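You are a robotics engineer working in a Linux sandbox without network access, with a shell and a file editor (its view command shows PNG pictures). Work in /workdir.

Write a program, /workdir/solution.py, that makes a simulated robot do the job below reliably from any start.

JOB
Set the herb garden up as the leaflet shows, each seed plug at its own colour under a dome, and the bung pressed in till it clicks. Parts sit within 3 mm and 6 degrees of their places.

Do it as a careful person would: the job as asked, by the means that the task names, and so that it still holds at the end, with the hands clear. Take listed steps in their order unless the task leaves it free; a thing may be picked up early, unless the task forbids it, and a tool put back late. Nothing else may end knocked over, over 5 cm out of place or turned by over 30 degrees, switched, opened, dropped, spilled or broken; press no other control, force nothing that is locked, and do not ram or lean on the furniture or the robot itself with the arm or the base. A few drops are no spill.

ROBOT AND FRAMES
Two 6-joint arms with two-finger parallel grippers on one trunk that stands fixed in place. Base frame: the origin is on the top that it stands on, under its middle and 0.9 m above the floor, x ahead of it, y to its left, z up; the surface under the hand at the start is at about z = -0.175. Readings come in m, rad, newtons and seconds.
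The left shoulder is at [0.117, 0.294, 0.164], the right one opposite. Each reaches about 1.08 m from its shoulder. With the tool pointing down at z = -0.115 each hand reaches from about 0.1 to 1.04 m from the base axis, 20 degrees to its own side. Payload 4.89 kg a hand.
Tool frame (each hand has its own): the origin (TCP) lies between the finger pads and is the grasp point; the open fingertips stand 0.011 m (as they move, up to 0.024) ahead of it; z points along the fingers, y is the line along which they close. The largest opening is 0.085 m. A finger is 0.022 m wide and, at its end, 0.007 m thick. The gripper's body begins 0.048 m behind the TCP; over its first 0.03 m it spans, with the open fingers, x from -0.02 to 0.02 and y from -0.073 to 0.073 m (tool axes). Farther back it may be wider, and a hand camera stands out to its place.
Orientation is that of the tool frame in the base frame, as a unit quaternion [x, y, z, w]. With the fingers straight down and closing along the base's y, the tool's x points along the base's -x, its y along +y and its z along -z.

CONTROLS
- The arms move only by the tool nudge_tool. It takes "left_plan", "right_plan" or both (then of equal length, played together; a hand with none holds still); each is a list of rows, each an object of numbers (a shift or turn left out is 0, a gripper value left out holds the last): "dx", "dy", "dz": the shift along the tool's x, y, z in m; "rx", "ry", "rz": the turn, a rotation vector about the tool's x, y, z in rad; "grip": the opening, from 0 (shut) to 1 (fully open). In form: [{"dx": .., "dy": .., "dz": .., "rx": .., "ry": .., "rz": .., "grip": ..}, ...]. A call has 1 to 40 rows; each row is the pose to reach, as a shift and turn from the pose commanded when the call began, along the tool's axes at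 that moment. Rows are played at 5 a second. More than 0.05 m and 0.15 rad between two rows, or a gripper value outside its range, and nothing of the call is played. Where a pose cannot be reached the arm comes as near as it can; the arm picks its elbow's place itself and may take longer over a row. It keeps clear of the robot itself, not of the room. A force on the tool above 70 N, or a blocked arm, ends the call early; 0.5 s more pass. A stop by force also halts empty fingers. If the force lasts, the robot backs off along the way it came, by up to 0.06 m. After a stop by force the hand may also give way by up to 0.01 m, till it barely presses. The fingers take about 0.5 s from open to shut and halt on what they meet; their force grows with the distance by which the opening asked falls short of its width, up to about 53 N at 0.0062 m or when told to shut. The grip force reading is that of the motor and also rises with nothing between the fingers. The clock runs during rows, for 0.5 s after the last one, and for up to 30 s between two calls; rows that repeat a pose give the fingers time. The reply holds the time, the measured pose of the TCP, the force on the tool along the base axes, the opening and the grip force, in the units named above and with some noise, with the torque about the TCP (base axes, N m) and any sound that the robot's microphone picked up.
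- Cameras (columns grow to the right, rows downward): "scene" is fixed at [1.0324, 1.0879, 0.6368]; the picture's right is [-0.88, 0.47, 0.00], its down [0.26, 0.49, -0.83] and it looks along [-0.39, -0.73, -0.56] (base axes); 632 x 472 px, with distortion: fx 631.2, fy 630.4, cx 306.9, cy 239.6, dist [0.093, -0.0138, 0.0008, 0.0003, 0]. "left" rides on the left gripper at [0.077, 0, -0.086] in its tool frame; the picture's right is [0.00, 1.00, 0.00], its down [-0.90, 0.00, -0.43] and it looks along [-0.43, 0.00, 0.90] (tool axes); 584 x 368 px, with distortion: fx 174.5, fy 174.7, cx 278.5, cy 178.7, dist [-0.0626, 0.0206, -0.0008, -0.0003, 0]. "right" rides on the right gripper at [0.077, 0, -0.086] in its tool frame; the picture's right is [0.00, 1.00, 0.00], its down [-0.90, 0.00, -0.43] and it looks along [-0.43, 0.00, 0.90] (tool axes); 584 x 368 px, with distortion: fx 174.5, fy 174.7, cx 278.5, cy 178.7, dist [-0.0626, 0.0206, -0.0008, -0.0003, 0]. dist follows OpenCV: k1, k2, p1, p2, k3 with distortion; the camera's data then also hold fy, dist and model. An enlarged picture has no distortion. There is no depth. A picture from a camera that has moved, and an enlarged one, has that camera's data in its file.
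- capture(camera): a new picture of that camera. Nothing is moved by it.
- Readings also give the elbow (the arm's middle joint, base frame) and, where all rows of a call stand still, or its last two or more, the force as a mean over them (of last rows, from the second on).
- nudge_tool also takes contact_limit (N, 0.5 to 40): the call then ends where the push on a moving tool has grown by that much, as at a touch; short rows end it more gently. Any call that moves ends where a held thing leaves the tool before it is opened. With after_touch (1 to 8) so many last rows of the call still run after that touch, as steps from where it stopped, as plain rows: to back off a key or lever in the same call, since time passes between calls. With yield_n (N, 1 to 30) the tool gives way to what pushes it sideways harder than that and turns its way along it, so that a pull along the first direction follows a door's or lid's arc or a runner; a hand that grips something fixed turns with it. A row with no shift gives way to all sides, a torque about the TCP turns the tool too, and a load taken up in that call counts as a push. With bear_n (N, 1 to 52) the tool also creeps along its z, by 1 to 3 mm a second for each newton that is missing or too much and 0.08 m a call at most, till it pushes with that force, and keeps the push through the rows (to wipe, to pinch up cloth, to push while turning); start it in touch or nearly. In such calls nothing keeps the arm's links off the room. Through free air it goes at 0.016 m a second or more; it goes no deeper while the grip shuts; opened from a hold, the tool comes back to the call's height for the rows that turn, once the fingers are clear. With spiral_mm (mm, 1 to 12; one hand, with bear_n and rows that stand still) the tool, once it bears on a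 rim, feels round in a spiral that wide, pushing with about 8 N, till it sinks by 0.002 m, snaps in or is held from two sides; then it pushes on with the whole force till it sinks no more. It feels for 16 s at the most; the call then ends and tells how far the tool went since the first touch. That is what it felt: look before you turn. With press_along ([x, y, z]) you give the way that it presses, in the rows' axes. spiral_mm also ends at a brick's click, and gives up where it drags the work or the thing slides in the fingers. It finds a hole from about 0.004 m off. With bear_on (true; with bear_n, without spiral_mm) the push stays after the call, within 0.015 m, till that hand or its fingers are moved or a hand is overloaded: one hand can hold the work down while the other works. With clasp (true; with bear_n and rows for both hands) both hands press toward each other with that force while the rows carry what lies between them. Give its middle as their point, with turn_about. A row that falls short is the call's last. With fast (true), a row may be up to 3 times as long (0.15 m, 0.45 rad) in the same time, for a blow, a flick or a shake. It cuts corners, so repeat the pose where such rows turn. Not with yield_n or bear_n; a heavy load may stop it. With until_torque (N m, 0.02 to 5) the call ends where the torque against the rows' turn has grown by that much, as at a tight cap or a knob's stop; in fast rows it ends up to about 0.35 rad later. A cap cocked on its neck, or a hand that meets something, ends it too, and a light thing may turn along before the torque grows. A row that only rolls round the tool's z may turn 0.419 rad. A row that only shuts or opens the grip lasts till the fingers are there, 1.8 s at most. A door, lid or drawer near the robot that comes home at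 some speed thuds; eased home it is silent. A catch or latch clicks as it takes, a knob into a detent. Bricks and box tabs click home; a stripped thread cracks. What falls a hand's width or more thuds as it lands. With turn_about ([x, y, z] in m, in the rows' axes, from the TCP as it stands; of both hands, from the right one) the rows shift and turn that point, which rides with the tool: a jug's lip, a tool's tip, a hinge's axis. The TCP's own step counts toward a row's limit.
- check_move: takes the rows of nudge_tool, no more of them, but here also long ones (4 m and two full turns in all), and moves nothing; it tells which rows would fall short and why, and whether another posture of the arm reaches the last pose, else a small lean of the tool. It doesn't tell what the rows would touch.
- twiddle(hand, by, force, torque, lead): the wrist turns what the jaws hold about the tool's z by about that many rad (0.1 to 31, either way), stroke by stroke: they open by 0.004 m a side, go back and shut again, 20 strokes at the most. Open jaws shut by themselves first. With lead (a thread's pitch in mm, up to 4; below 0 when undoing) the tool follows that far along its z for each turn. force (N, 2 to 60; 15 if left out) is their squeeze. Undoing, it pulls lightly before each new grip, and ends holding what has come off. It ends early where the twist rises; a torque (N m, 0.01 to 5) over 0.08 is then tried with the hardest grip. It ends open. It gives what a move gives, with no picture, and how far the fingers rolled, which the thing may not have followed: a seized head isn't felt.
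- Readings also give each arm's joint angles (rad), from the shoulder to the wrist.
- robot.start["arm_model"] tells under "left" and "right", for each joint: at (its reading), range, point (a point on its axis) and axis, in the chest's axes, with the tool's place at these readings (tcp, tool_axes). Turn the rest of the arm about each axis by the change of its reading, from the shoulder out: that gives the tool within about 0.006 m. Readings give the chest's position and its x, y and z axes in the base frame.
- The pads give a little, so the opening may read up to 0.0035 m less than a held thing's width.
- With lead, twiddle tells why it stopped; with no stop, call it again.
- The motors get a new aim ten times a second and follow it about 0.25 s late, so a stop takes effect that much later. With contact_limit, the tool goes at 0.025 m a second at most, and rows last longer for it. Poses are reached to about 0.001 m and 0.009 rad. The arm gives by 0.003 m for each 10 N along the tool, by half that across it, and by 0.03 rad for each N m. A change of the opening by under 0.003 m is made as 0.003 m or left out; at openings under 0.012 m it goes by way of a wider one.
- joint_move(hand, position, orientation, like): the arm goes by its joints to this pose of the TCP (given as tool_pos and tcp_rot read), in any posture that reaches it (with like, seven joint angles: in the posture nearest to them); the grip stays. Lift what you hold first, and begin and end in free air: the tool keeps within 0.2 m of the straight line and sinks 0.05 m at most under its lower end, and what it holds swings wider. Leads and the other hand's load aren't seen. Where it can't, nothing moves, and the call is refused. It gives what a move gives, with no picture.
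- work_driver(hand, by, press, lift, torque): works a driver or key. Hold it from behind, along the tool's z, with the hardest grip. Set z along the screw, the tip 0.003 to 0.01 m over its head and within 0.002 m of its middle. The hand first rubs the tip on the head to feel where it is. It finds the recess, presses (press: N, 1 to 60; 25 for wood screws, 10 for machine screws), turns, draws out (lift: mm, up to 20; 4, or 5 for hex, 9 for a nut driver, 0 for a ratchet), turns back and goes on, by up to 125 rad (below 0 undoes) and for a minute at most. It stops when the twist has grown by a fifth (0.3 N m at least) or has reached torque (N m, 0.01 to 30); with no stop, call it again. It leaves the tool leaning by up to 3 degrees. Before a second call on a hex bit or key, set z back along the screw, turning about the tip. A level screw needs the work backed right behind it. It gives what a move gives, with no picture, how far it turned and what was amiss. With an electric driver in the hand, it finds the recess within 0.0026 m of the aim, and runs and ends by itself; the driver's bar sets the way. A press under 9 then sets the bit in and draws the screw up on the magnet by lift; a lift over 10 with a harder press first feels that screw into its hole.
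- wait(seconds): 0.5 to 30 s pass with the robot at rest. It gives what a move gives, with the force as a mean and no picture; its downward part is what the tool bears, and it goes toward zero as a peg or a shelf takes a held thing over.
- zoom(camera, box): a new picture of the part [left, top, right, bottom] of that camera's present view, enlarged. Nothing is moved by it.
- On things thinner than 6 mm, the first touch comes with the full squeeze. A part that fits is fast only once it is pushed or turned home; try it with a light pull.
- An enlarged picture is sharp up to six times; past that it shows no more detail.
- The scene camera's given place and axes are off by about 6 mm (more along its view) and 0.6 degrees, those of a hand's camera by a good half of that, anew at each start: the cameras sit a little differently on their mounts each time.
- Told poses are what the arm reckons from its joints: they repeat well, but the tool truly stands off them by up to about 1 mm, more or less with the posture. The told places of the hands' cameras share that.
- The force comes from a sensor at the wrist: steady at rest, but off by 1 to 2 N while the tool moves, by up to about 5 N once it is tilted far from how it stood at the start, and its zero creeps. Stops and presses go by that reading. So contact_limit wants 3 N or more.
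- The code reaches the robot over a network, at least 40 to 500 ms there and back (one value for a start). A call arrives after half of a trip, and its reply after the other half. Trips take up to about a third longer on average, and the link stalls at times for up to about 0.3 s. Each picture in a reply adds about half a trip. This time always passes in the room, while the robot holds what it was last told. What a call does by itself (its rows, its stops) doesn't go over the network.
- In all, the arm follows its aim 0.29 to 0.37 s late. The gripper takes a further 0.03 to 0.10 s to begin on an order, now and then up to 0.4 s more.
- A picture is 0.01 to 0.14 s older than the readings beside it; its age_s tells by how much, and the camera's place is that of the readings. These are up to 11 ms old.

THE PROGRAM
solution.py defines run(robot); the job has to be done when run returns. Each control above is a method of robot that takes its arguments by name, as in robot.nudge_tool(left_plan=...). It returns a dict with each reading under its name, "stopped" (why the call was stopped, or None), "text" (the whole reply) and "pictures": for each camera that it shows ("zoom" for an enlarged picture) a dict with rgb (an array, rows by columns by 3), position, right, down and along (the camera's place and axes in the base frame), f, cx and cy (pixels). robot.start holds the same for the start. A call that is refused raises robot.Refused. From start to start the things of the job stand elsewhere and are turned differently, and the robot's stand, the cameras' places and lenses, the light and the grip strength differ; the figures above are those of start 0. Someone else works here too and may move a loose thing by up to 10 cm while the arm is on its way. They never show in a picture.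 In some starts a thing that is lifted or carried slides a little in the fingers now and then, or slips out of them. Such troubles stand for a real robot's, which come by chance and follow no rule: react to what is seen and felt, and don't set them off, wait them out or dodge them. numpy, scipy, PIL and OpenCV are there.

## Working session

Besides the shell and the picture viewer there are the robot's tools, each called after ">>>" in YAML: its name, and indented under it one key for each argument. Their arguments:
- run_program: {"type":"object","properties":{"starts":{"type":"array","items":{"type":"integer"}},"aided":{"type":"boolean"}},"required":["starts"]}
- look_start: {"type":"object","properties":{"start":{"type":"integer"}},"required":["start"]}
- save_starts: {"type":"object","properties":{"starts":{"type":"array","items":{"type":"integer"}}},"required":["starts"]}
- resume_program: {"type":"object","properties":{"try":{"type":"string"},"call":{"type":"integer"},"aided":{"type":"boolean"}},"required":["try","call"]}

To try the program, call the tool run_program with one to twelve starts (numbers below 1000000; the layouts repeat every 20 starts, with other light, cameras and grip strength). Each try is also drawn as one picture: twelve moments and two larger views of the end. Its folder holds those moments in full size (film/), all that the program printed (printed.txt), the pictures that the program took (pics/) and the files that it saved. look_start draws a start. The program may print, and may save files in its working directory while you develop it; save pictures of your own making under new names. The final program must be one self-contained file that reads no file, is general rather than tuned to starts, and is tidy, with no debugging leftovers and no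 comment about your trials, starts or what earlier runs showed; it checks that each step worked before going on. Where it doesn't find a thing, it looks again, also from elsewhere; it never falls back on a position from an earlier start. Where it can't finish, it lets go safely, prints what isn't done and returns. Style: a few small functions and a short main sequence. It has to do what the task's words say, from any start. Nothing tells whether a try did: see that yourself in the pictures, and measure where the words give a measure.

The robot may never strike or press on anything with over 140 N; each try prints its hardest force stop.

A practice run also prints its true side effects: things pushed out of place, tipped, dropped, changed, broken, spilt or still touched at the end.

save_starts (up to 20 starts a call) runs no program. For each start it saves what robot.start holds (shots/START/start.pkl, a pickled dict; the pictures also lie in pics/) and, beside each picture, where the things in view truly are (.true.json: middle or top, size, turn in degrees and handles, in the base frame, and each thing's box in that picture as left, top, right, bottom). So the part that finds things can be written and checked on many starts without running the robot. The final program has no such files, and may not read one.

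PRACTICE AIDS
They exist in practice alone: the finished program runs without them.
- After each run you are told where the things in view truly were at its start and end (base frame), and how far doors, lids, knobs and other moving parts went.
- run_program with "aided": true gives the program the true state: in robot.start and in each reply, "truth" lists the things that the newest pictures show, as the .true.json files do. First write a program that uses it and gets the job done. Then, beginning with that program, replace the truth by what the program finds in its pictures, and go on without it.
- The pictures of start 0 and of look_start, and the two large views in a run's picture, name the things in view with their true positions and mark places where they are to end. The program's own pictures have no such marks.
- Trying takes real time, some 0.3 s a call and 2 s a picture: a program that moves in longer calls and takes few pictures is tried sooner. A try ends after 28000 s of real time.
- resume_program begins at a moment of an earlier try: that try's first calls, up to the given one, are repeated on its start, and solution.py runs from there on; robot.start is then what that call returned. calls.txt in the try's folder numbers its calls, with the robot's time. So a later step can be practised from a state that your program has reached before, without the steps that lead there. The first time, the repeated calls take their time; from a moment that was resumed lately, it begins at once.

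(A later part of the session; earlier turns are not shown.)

View /workdir/v/a.png

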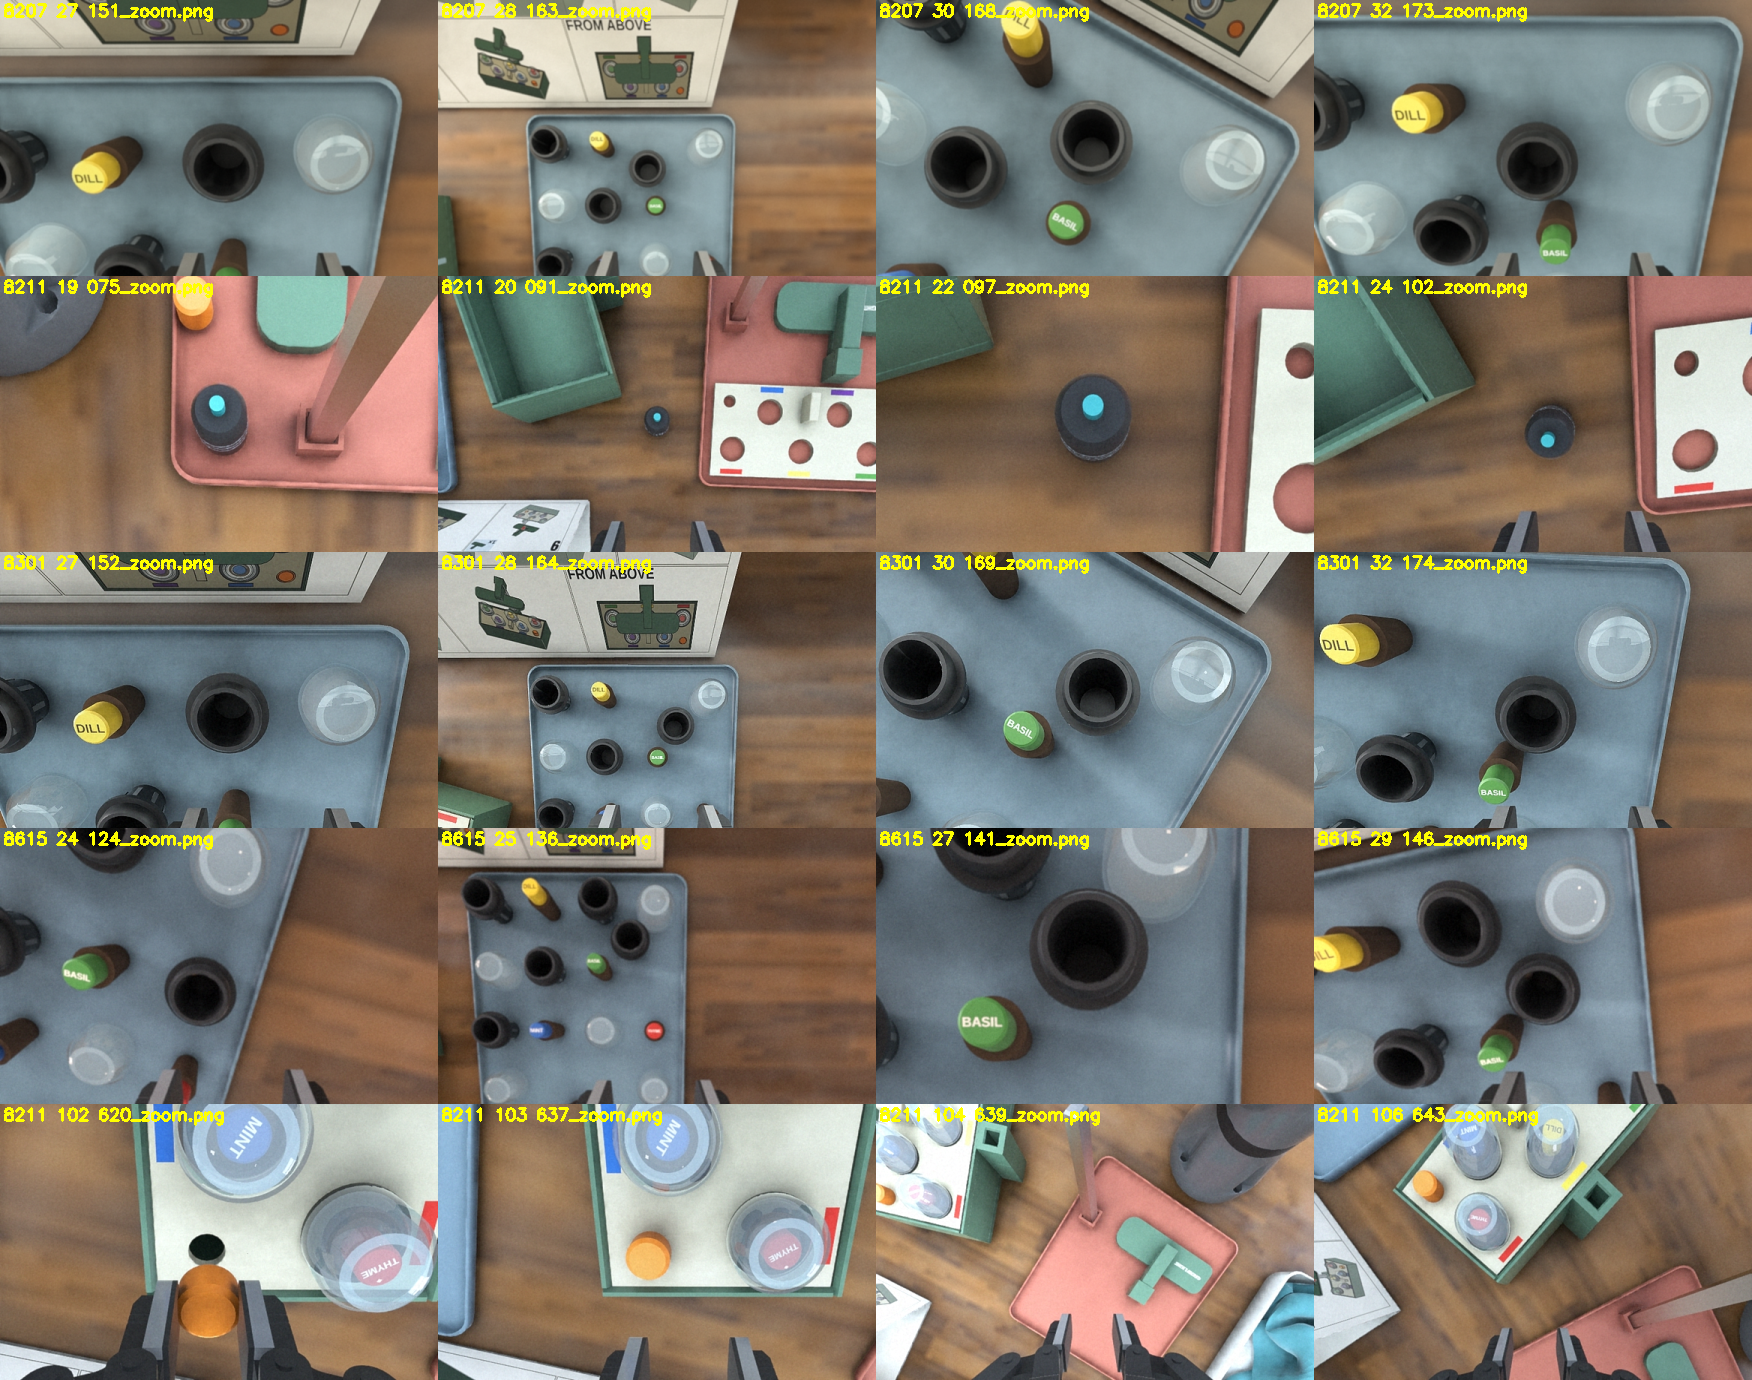

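```bash
cd /workdir && cat runs/044_start8211/pics/639_zoom.json; echo; cat src/b_sight.py; sed -n 1,58p src/c_arm.py
```

```text
{"position": [0.3315, 0.3394, 0.3107], "right": [-0.4803, 0.877, -0.0039], "down": [0.8726, 0.4783, 0.0992], "along": [0.0889, 0.0442, -0.9951], "f": 242.5, "cx": 287.9, "cy": 261.9, "age_s": 0.106}


# ---------------------------------------------------------------- sight

# likely errors: shift along x, y, z, turn about x, y, z, size, and squeeze along y
STANDING = np.array([20 * MM, 20 * MM, 3 * MM, 0, 0, .2, 0, 0])
LOOSE = np.array([20 * MM, 20 * MM, 3 * MM, 0, 0, .2, .02, 0])
LYING = np.array([20 * MM, 20 * MM, .7 * MM, 0, 0, .2, .02, 0])
FALLEN = np.array([20 * MM, 20 * MM, 20 * MM, .3, .3, .3, 0, 0])
SEATED = np.array([4 * MM, 4 * MM, 0, 0, 0, .02, 0, 0])
PLACED = np.array([2 * MM, 2 * MM, 2 * MM, .03, .03, .03, .01, 0])
IN_HAND = np.array([1.5 * MM, .5 * MM, 3 * MM, .01, .06, .01, .03, .1])
MOUNTING = np.array([4 * MM, 4 * MM, 8 * MM, .008, .008, .008])


def finger_reach(opening):
    """How far the fingertips stand ahead of the TCP."""
    return np.interp(opening / MM, (0, 13, 26, 43, 60, 85), (24.1, 24.6, 23.9, 22.4, 19.3, 11.1)) * MM


def grain(image, floor):
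    """Per pixel, the doubled direction of the edge's normal as a complex number; its size is near 1 on a clear edge."""
    x, y = cv2.Sobel(image, -1, 1, 0, scale=1 / 8), cv2.Sobel(image, -1, 0, 1, scale=1 / 8)
    xx, yy, xy = (cv2.GaussianBlur(cv2.transform(term, np.ones((1, 3))), (0, 0), .9) for term in (x * x, y * y, x * y))
    return (xx - yy + 2j * xy) / (xx + yy + floor)


class View:
    """A picture of a hand camera. The correction to its told frame and its colour cast are shared by all of them."""

    def __init__(self, picture, tool, opening, correction, cast):
        self.told = np.eye(4)
        self.told[:3] = np.transpose([picture[key] for key in ('right', 'down', 'along', 'position')])
        self.correction, self.cast = correction, cast
        self.focus = np.array([picture['f'], picture.get('fy', picture['f'])])
        self.centre = np.array([picture['cx'], picture['cy']])
        self.bend = picture.get('dist', np.zeros(5))
        self.raw = np.asarray(picture['rgb'], np.float32) + .5
        self.size = np.array(self.raw.shape[1::-1])
        self.clear = self.past_fingers(inverse(tool) @ self.told, opening)
        self.develop()

    def develop(self):
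        """Takes out the colour cast and any gross error of exposure, then marks colours and edges."""
        rgb = np.float32(self.raw / self.cast / self.raw.mean() * np.clip(self.raw.mean() / 255, .4, .62))
        self.image = cv2.GaussianBlur(np.sqrt(rgb) * 255, (0, 0), .8)
        self.hsv = cv2.cvtColor(cv2.GaussianBlur(np.minimum(rgb, 1), (0, 0), .8), cv2.COLOR_RGB2HSV)
        hue, saturation, value = self.hsv.transpose(2, 0, 1)
        self.masks = np.dstack([(abs((hue - h + 180) % 360 - 180) <= spread) & (s0 <= saturation) & (saturation <= s1)
                                & (v0 <= value) & (value <= v1 + .01)
                                for h, spread, s0, s1, v0, v1 in COLOURS.values()])
        self.near = cv2.dilate(self.masks.astype(np.uint8), np.ones((5, 5), np.uint8))
        self.grain = grain(self.image, 4)
        return self

    def past_fingers(self, mount, opening):
        """The pixels whose line of sight passes the gripper."""
        u, v = np.meshgrid(*map(np.arange, self.size))
        rays = np.dstack([(np.dstack([u, v]) - self.centre) / self.focus, np.ones(u.shape)]) @ mount[:3, :3].T
        length = (mount[0, 3] - 15 * MM) / np.maximum(-rays[..., 0], 1e-6)
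        y, z = 1.4 * length * rays[..., 1], mount[2, 3] + length * rays[..., 2]
        return (z > finger_reach(opening) + 3 * MM) | ((abs(y) < opening / 2) & (z > -48 * MM))

    def plain(self):
        """The same picture with colours left out of account, which glare and shade would spoil."""
        view = copy(self)
        view.near = np.ones_like(self.near)
        return view

    def blurred(self):
        """The same picture with broad edges, which a coarse search does not step over."""
        view = copy(self)
        view.grain = grain(cv2.GaussianBlur(self.image, (0, 0), 2), 4)
        view.near = cv2.dilate(self.near, np.ones((5, 5), np.uint8))
        return view

    def without(self, things):
        """The same picture with the edges of these things struck out."""
        struck = np.zeros(self.clear.shape, np.uint8)
        for thing in things:
            points, tangents, _ = self.facing(thing, [other for other in things if other is not thing])
            ends = self.project(points[:, None] + tangents[:, None] * np.array([[-1], [1]]) * thing.shape.pitch)
            cv2.polylines(struck, np.int32(np.clip(ends, -1e4, 1e4).round()), False, 1, 4)
        view = copy(self)
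        view.near = self.near * (1 - struck)[..., None]
        return view

    @property
    def pose(self):
        return self.told @ frame(self.correction[:3], self.correction[3:])

    def project(self, points):
        local = carry(inverse(self.pose), points)
        flat = local[..., :2] / np.maximum(local[..., 2:], MM)
        if self.bend[0]:
            k1, k2, p1, p2, _ = self.bend
            square = (flat ** 2).sum(-1, keepdims=True)
            flat = flat * (1 + k1 * square + k2 * square ** 2 + 2 * (flat @ (p2, p1))[..., None]) + square * (p2, p1)
        return flat * self.focus + self.centre

    def read(self, pixels):
        """The index of these pixels and whether each shows the room."""
        inside = np.clip(pixels, 2, self.size - 3)
        u, v = np.moveaxis(np.rint(inside).astype(int), -1, 0)
        return (v, u), self.clear[v, u] & (inside == pixels).all(-1)

    def sample(self, layers, points):
        index, seen = self.read(self.project(points))
        return layers[index], seen

    def pixel(self, point):
        """The size of a pixel at this point."""
        return max(carry(inverse(self.pose), point)[2], .05) / self.focus[0]

    def facing(self, thing, others=()):
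        """Points, tangents and colours of the edges that face the camera."""
        eye = self.pose[:3, 3]
        rows = thing.shape.edges(carry(inverse(thing.pose), eye))
        points = carry(thing.pose, rows[:, :3])
        sight = unit(eye - points)
        free = ~np.any([other.hides(points, sight, .03 * (other is not thing)) for other in (thing, *others)], axis=0)
        return points[free], rows[free, 3:6] @ thing.pose[:3, :3].T, rows[free, 6].astype(int)

    def normals(self, points, tangents):
        along = self.project(points + 1e-4 * tangents) - self.project(points)
        return np.exp(1j * np.arctan2(along[..., 0], -along[..., 1]))

    def edges(self, thing, others=()):
        """The same, with the normals in the picture in place of the tangents."""
        points, tangents, colours = self.facing(thing, others)
        return points, self.normals(points, tangents), colours

    def telling(self, thing, others=()):
        """Points, tangents, colours and weights of edges; the outline counts most, and all directions count alike."""
        points, tangents, colours = self.facing(thing, others)
        sight = unit(points - self.pose[:3, 3])
        across = np.cross(sight, tangents)
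        aside = unit(across)
        depths = np.linspace(-1, 1, 21)[:, None, None] * thing.shape.span * sight
        outer = np.any([thing.distance(points + side * aside + depths).min(0) > 0 for side in (-MM, MM)], axis=0)
        weights = np.where(outer, 1, .4) * (across ** 2).sum(1)
        weights /= (abs(aside @ aside.T) > .85) @ weights + 8
        return points, tangents, colours, weights

    def evidence(self, pixels, normals, colours):
        """How clearly each pixel shows an edge of that direction and colour, and whether it is in view."""
        index, seen = self.read(pixels)
        return (self.grain[index] / normals ** 2).real * self.near[(*index, colours)] * seen, seen

    def match(self, thing, width, others):
        """Shifts the thing's edges as a whole onto the picture's, then pairs each point with an edge near it."""
        points, normals, colours = self.edges(thing, others)
        pixels = self.project(points)
        width = np.clip(width / self.pixel(thing.pose[:3, 3]), 1.5, 60)
        if width > 3 and len(points):
            spokes = pixels - pixels.mean(0)
            spokes /= np.linalg.norm(spokes, axis=1).max() + 1
            ranges = [np.linspace(-1, 1, 2 * min(int(width / 1.5), most) + 1) for most in (12, 12, 3)]
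            moves = np.array(list(product(*ranges)))
            shifted = pixels + width * (moves[:, None, :2] + .6 * moves[:, None, 2:] * spokes)
            scores = self.evidence(shifted[:, ::2], normals[::2], colours[::2])[0].sum(1)
            pixels, width = shifted[np.argmax(scores * (1 - .1 * (moves ** 2).sum(1)))], max(3, width / 3)
        seen = self.read(pixels)[1]
        points, pixels, normals = points[seen], pixels[seen], normals[seen]
        steps = np.arange(-np.ceil(width) - 1, np.ceil(width) + 1.1, .5)
        probes = (pixels @ (1, 1j))[:, None] + normals[:, None] * (steps[:, None] + (-1.5j, 0, 1.5j)).ravel()
        if not len(points):
            return points, pixels, pixels, np.zeros(0)
        profile = cv2.remap(self.image, np.float32(probes.real), np.float32(probes.imag), cv2.INTER_LINEAR,
                            borderMode=cv2.BORDER_REPLICATE).reshape(len(points), -1, 3, 3).mean(2)
        slope, steps = np.linalg.norm(profile[:, 2:] - profile[:, :-2], axis=2), steps[1:-1]
        best = np.clip(np.argmax(slope * np.exp(-.7 * (steps / width) ** 2), axis=1), 1, len(steps) - 2)
        before, peak, after = (slope[np.arange(len(points)), best + k] for k in (-1, 0, 1))
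        offset = steps[best] + .5 * np.clip(.5 * (before - after) / np.minimum(before - 2 * peak + after, -1e-6), -1, 1)
        normals = np.c_[normals.real, normals.imag]
        weights = peak ** 2 / (peak ** 2 + 25) * (peak >= np.maximum(before, after))
        return carry(inverse(thing.pose), points), pixels + offset[:, None] * normals, normals, weights


def judge(thing, views, others=(), doubt=.15):
    """How well the pictures show the thing, from 0 to 1. The doubt counts against one that is mostly out of view."""
    total = np.zeros(2)
    for view in views:
        points, normals, colours = view.edges(thing, others)
        count = max(len(points), .3 * len(thing.shape.rims))
        total += np.sum(view.evidence(view.project(points), normals, colours), axis=1) / count
    return total[0] / (total[1] + doubt * len(views))


def all_round(thing, views, others):
    """Like judge, but less easily taken in by clutter."""
    total = np.zeros(2)
    for view in views:
        points, tangents, colours, weights = view.telling(thing, others)
        evidence, seen = view.evidence(view.project(points), view.normals(points, tangents), colours)
        total += np.array([evidence, seen * (.3 + .7 * view.sample(view.near[..., -1], points)[0])]) @ weights
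    return total[0] / (total[1] + .3 * len(views))


def crowned(shape, views, places):
    """For a round part that stands at these places, the share of the pictures that show the colour of its top."""
    if shape.turns:
        return 1
    shown, seen = np.swapaxes([view.sample(view.near[..., shape.colours[-1]], places[..., None, :] + shape.crown)
                               for view in views], 0, 1)
    return np.minimum(2 * (shown * seen).mean(-1), 1).sum(0) / np.maximum(seen.any(-1).sum(0), 1)


def tip_shown(thing, view, others):
    """For a part with a coloured tip, how far the picture has that colour at the tip and nowhere else."""
    shape, scale = thing.shape, view.pixel(thing.middle)
    tip = thing.points()[shape.rims[:, 6] == shape.colours[-1]]
    pixels = np.argwhere(view.masks[..., shape.colours[-1]] & view.clear)[:, ::-1]
    pixels = pixels[np.linalg.norm(pixels - view.project(thing.middle), axis=1) * scale < 1.4 * shape.span]
    if len(pixels) * scale ** 2 < (3 * MM) ** 2:
        return np.sum(view.facing(thing, others)[2] == shape.colours[-1]) < .3 * len(tip)
    reach = np.linalg.norm(tip - tip.mean(0), axis=1).max() + 2 * MM
    return np.mean(np.linalg.norm(pixels - view.project(tip.mean(0)), axis=1) * scale < reach)


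def fit(thing, views, widths, freedom, others=(), pivot=None, camera=None):
    """Moves the thing onto its edges, which are sought within ever smaller widths (mm).

    Freedom holds its likely errors about the pivot. A camera's correction, if given, is fitted along with it.
    """
    first = thing.pose
    pivot = frame(first[:3, 3]) if pivot is None else pivot
    scale = np.r_[freedom, [] if camera is None else MOUNTING]
    scale[5] *= thing.shape.turns > 0 or abs(first[2, 2]) < .9
    state = np.r_[np.zeros(8), [] if camera is None else camera / MOUNTING]

    def apply(change):
        size = np.diag(1 + change[6] * np.array([1, 1, 1, 0]) - (0, change[7], 0, 0))
        thing.pose = pivot @ frame(change[:3], change[3:6]) @ size @ inverse(pivot) @ first
        if camera is not None:
            camera[:] = change[8:]

    def misfit(state):
        apply(state * scale)
        return np.concatenate([((view.project(carry(thing.pose, points)) - pixels) * normals).sum(1)
                               for view, (points, pixels, normals, _) in zip(views, pairs)])

    for width in widths:
        pairs = [view.match(thing, width * MM, others) for view in views]
        strength = np.concatenate([pair[3] for pair in pairs])
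        slack = np.concatenate([np.full(len(pair[3]), max(.6, .15 * width * MM / view.pixel(first[:3, 3])))
                                for view, pair in zip(views, pairs)])
        slopes = np.transpose([misfit(state + step) - misfit(state) for step in 1e-3 * np.eye(len(state))]) / 1e-3
        for _ in range(5):
            error = misfit(state)
            weighted = slopes.T * strength / (slack ** 2 + error ** 2) / 4
            state = state - np.linalg.solve(weighted @ slopes + np.eye(len(state)), weighted @ error + state)
        apply(state * scale)
    thing.score = judge(thing, views, others)
    state[6:8] = 0
    apply(state * scale)
    return thing


def ground(centre, reach, step, height):
    """A square grid of points at one height."""
    x, y = np.meshgrid(*[np.arange(c - reach, c + reach + step / 2, step) for c in centre[:2]])
    return np.dstack([x, y, np.full(x.shape, height)])


def around(centre, reach):
    """The corners of a level square."""
    return ground(centre, reach, 2 * reach, centre[2]).reshape(-1, 3)


def table_height(views, guess):
    """The height at which the pictures agree best."""
    def agreement(height):
        grid = ground(np.mean([view.pose[:3, 3] for view in views], axis=0), .55, 5 * MM, height)
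        total = count = 0
        for view in views:
            colour, seen = view.sample(cv2.GaussianBlur(view.image, (0, 0), 1), grid)
            detail = colour - cv2.GaussianBlur(colour, (0, 0), 2)
            total = total + detail / (np.linalg.norm(detail, axis=2, keepdims=True) + 2) * seen[..., None]
            count = count + (np.linalg.norm(detail, axis=2) / (np.linalg.norm(detail, axis=2) + 2) * seen) ** 2
        return ((total ** 2).sum() - count.sum()) / count.sum()
    return max(guess + np.arange(-.2, .2, 5 * MM), key=agreement)


def patchiness(views, spot):
    """How much the colour varies round a spot on the table; it is low where there is no rim and no part."""
    samples = [view.sample(view.image, ground(spot, .03, .005, spot[2])) for view in views]
    return min((np.linalg.norm(colour.std((0, 1))) for colour, seen in samples if seen.all()), default=np.inf)


def colour_cast(views, tank):
    """A camera's gains for red, green and blue, judged by the better lit half of the tank's inside."""
    inside = carry(tank.pose, ground((0, 0), .05, .005, .06))
    colours = np.vstack([colour[seen] for colour, seen in (view.sample(view.raw, inside) for view in views)])
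    gains = np.median(unit(colours[colours[:, 1] >= np.median(colours[:, 1])] / SAGE), axis=0)
    return np.clip(gains / gains.mean(), .75, 1.3)


def edge_map(views, grid, colour):
    """The grain of the level plane through the grid, beside one colour, as a mean over the pictures."""
    total, count = 0, .3 * np.sqrt(len(views))
    for view in views:
        pixels = np.float32(view.project(grid))
        seen = view.read(pixels)[1]
        if seen.any():
            stretch = np.median(np.linalg.norm(np.gradient(pixels, axis=0), axis=2)[seen])
            image = cv2.GaussianBlur(view.image, (0, 0), stretch / 2)
            near = cv2.blur(np.float32(view.near[..., colour]), (int(2 * stretch) | 1,) * 2)
            plane = cv2.remap(image, pixels, None, cv2.INTER_LINEAR, borderMode=cv2.BORDER_REPLICATE)
            total = total + grain(plane, 12) * (cv2.remap(near, pixels, None, cv2.INTER_NEAREST) > .1) * seen
            count = count + seen
    return np.complex64(total / count * np.ones(grid.shape[:2]))


def correlate(field, offsets, tangents, weights=1):
    """For each cell of an edge map, the support for edges at these offsets from it."""
    cells, along = np.rint(offsets[:, :2]).astype(int), tangents[:, :2] @ (1, 1j)
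    half = abs(cells).max(initial=0)
    kernel = np.zeros((2 * half + 1,) * 2, np.complex64)
    np.add.at(kernel, (cells[:, 1] + half, cells[:, 0] + half), -weights * np.exp(2j * np.angle(along)))
    return sum(cv2.filter2D(part(field).copy(), -1, part(kernel).copy(), borderType=cv2.BORDER_CONSTANT)
               for part in (np.real, np.imag))


def peaks(scores, window, count):
    """The indices of the highest local maxima."""
    found = np.argwhere((scores == maximum_filter(scores, window, mode='wrap')) & (scores > .1))
    return found[np.argsort(-scores[tuple(found.T)])[:count]]


def find(kind, views, level, count, centre=(.45, 0), reach=.8):
    """Candidates for things of one kind that stand on the level, the likeliest first."""
    shape = SHAPES[kind]
    step = np.clip(shape.radius / 24, 2 * MM, 9 * MM)
    points, tangents = shape.rims[:, :3], shape.rims[:, 3:6]
    heights = np.round(points[:, 2] / (2 * step)) * 2 * step
    usable = (abs(tangents[:, 2]) < .1) & (shape.distance(points + 2 * MM * UP) > .5 * MM)
    yaws = np.arange(0, 2 * PI / shape.turns, 1.3 * step / shape.radius) if shape.turns else [0]
    grid = ground(centre, reach, step, level)
    scores = np.zeros((len(yaws), *grid.shape[:2]), np.float32)
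    for height, colour in set(zip(heights[usable], shape.rims[usable, 6])):
        group = usable & (heights == height) & (shape.rims[:, 6] == colour)
        field = edge_map(views, grid + (0, 0, points[group, 2].mean()), int(colour))
        for score, yaw in zip(scores, yaws):
            score += correlate(field, carry(spin(yaw), points[group]) / step, carry(spin(yaw), tangents[group]))
    scores /= usable.sum()
    likely = scores.max(0) > .1
    scores[:, likely] *= crowned(shape, views, grid[likely])
    found = [Thing(kind, frame(grid[row, column], (0, 0, yaws[turn])))
             for turn, row, column in peaks(scores, (min(len(yaws), 15), 7, 7), count)]
    for thing in found:
        fit(thing, views, max(shape.radius / MM, 20) / np.array([6, 12, 24, 48, 80]), STANDING)
        thing.score *= crowned(shape, views, thing.pose[:3, 3])
    return sorted(found, key=lambda thing: -thing.score)


def find_leaflet(views, level):
    """The leaflet in a list, if it is seen. As it slopes, its whole outline is tried at every place and turn."""
    shape, grid = SHAPES['leaflet'], ground((.5, 0), .6, .02, level)
    rim, soft = shape.rims[shape.rims[:, 2] == 0][::4], [view.blurred() for view in views]
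    centred = frame(-carry(SLOPE, shape.middle) * (1, 1, 0)) @ SLOPE
    turns = [spin(yaw) @ centred for yaw in np.arange(60) * PI / 30]

    def support(turn):
        points, tangents = grid[:, :, None] + carry(turn, rim[:, :3]), rim[:, 3:6] @ turn[:3, :3].T
        total, seen = np.sum([view.evidence(view.project(points), view.normals(points, tangents), shape.colours[0])
                              for view in soft], axis=(0, -1))
        return total / (seen + len(rim))

    found = [fit(Thing('leaflet', frame(grid[row, column]) @ turns[turn]), views, (30, 20, 15, 10, 6, 4), STANDING)
             for turn, row, column in peaks(np.array([support(turn) for turn in turns]), 5, 12)]
    scores = {thing: all_round(thing, views, ()) for thing in found}
    return [thing for thing in sorted(found, key=scores.get) if scores[thing] > .45][-1:]


def tumbles(kind, step):
    """The ways in which a part may lie after a fall."""
    shape = SHAPES[kind]
    angle = 3 * max(step, 1.7 * MM) / shape.span
    tilts = {'post': (PI / 2, 1.3, 1, 0), 'deck': (0,), 'lamp': (0, PI)}
    for tilt in tilts.get(kind, np.linspace(0, PI, int(PI / angle) + 1)):
        count = int(2 * PI / angle * (1 if shape.turns else np.sin(tilt))) + 1
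        for yaw in np.arange(count) * 2 * PI / count:
            yield spin(yaw) @ frame(turn=(0, tilt, 0)) @ frame(-shape.middle)


def find_fallen(kind, view, centre, reach, count):
    """Rough candidates for a part that lies in any way on the level of the centre."""
    shape, eye = SHAPES[kind], view.pose[:3, 3]
    step = 3 * MM if shape.turns else np.clip(reach / 70, 1.2 * MM, 2.2 * MM)
    middle = centre + min(shape.radius, .015) * UP
    grid = ground(middle, reach + shape.span, step, middle[2])
    fields = {colour: edge_map([view], grid, colour) for colour in set(shape.colours)}

    def flat(points):
        return eye + (points - eye) * (middle[2] - eye[2]) / (points[..., 2:] - eye[2])

    def laid(turn, point):
        """The part turned so, resting on the level, with its middle on the line of sight to the point."""
        height = centre[2] - Thing(kind, turn).points()[:, 2].min()
        return Thing(kind, frame(eye + (point - eye) * (height - eye[2]) / (point[2] - eye[2])) @ turn)

    turns, scores = list(tumbles(kind, step)), []
    for turn in turns:
        points, tangents, colours, weights = view.telling(laid(turn, middle))
        offsets, tangents = (flat(points) - middle) / step, flat(points + 1e-4 * tangents) - flat(points)
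        scores.append(sum(correlate(field, *(rows[colours == colour] for rows in (offsets, tangents, weights)))
                          for colour, field in fields.items()) / (weights.sum() + .4))
    scores = np.array(scores) * (np.linalg.norm(grid - middle, axis=2) < reach * 1.2)
    axes, found = np.array(turns)[:, :3, 0 if shape.turns == 1 else 2], []
    while len(found) < count and scores.max() > .1:
        turn, row, column = np.unravel_index(scores.argmax(), scores.shape)
        found.append(laid(turns[turn], grid[row, column]))
        alike = axes @ axes[turn] > (.8 if reach < .1 else -2)
        scores[alike, max(row - 5, 0):row + 6, max(column - 5, 0):column + 6] = 0
    return found


# ---------------------------------------------------------------- arms

DOWN = np.diag([-1., 1, -1, 1])
WIDEST = .0852
GIVE = np.array([.15, .15, .3]) * MM     # of a hand that points down, for each newton


def pointing(place, yaw, lean=0):
    """A tool frame that points down, leant about the line along which the fingers close."""
    return frame(place, (0, 0, yaw)) @ frame(turn=(0, lean, 0)) @ DOWN


def heading(pose):
    return np.arctan2(-pose[0, 1], pose[1, 1])


def lean_of(pose):
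    return np.arctan2(pose[2, 0], -pose[2, 2])


def between(start, end, step, angle=.13):
    """Poses along the straight way from start (left out) to end."""
    change = inverse(start) @ end
    turn = turn_of(change)
    count = int(max(np.linalg.norm(change[:3, 3]) / step, np.linalg.norm(turn) / angle)) + 1
    return [start @ frame(change[:3, 3] * k / count, turn * k / count) for k in range(1, count + 1)]


def row(change):
    return dict(zip(('dx', 'dy', 'dz', 'rx', 'ry', 'rz'), np.r_[change[:3, 3], turn_of(change)].tolist()))


def gripper_balls(opening):
    """Balls (x, y, z, radius) that cover the gripper and its camera, in the tool frame."""
    half, tip = opening / MM / 2, finger_reach(opening) / MM
    finger = [(half, tip), (half + 7, tip), (half + 13, tip - 7), (half + 13, tip - 18), (half + 13, tip - 29),
              (half + 13, tip - 40), (half + 22, tip - 43), (half + 31, tip - 47)]
    balls = [(x, side * y, z, 0) for x in (-11, 0, 11) for side in (-1, 1) for y, z in finger]
    balls += [(0, side * y, z, 20) for side in (-1, 1) for y, z in ((half + 14, tip - 62), (50, -70), (50, -92))]
    balls += [(0, 0, -70, 22), (0, 0, -115, 42), (-40, 0, -110, 28), (55, 0, -108, 30), (82, 0, -104, 32)]
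    return np.array(balls) * MM


class Arm:
    """One arm. Both share the dictionary of newest readings."""

    def __init__(self, robot, name, readings):
        self.robot, self.name, self.readings = robot, name, readings
        self.side = 1 if name == 'left' else -1
        self.base = np.add(robot.start['chest position'], robot.start['arm_model'][name]['point'][0])
        self.correction, self.cast = np.zeros(6), np.ones(3)
        self.lens = View(robot.start['pictures'][name], self.pose, self.opening, np.zeros(6), self.cast)
        self.mount = inverse(self.pose) @ self.lens.told
        self.rests = []                 # poses out of the other arm's way, each with its balls
        self.held = self.hold = None    # the thing in the fingers and its frame in the tool's
        self.grasp = self.origin = None
```

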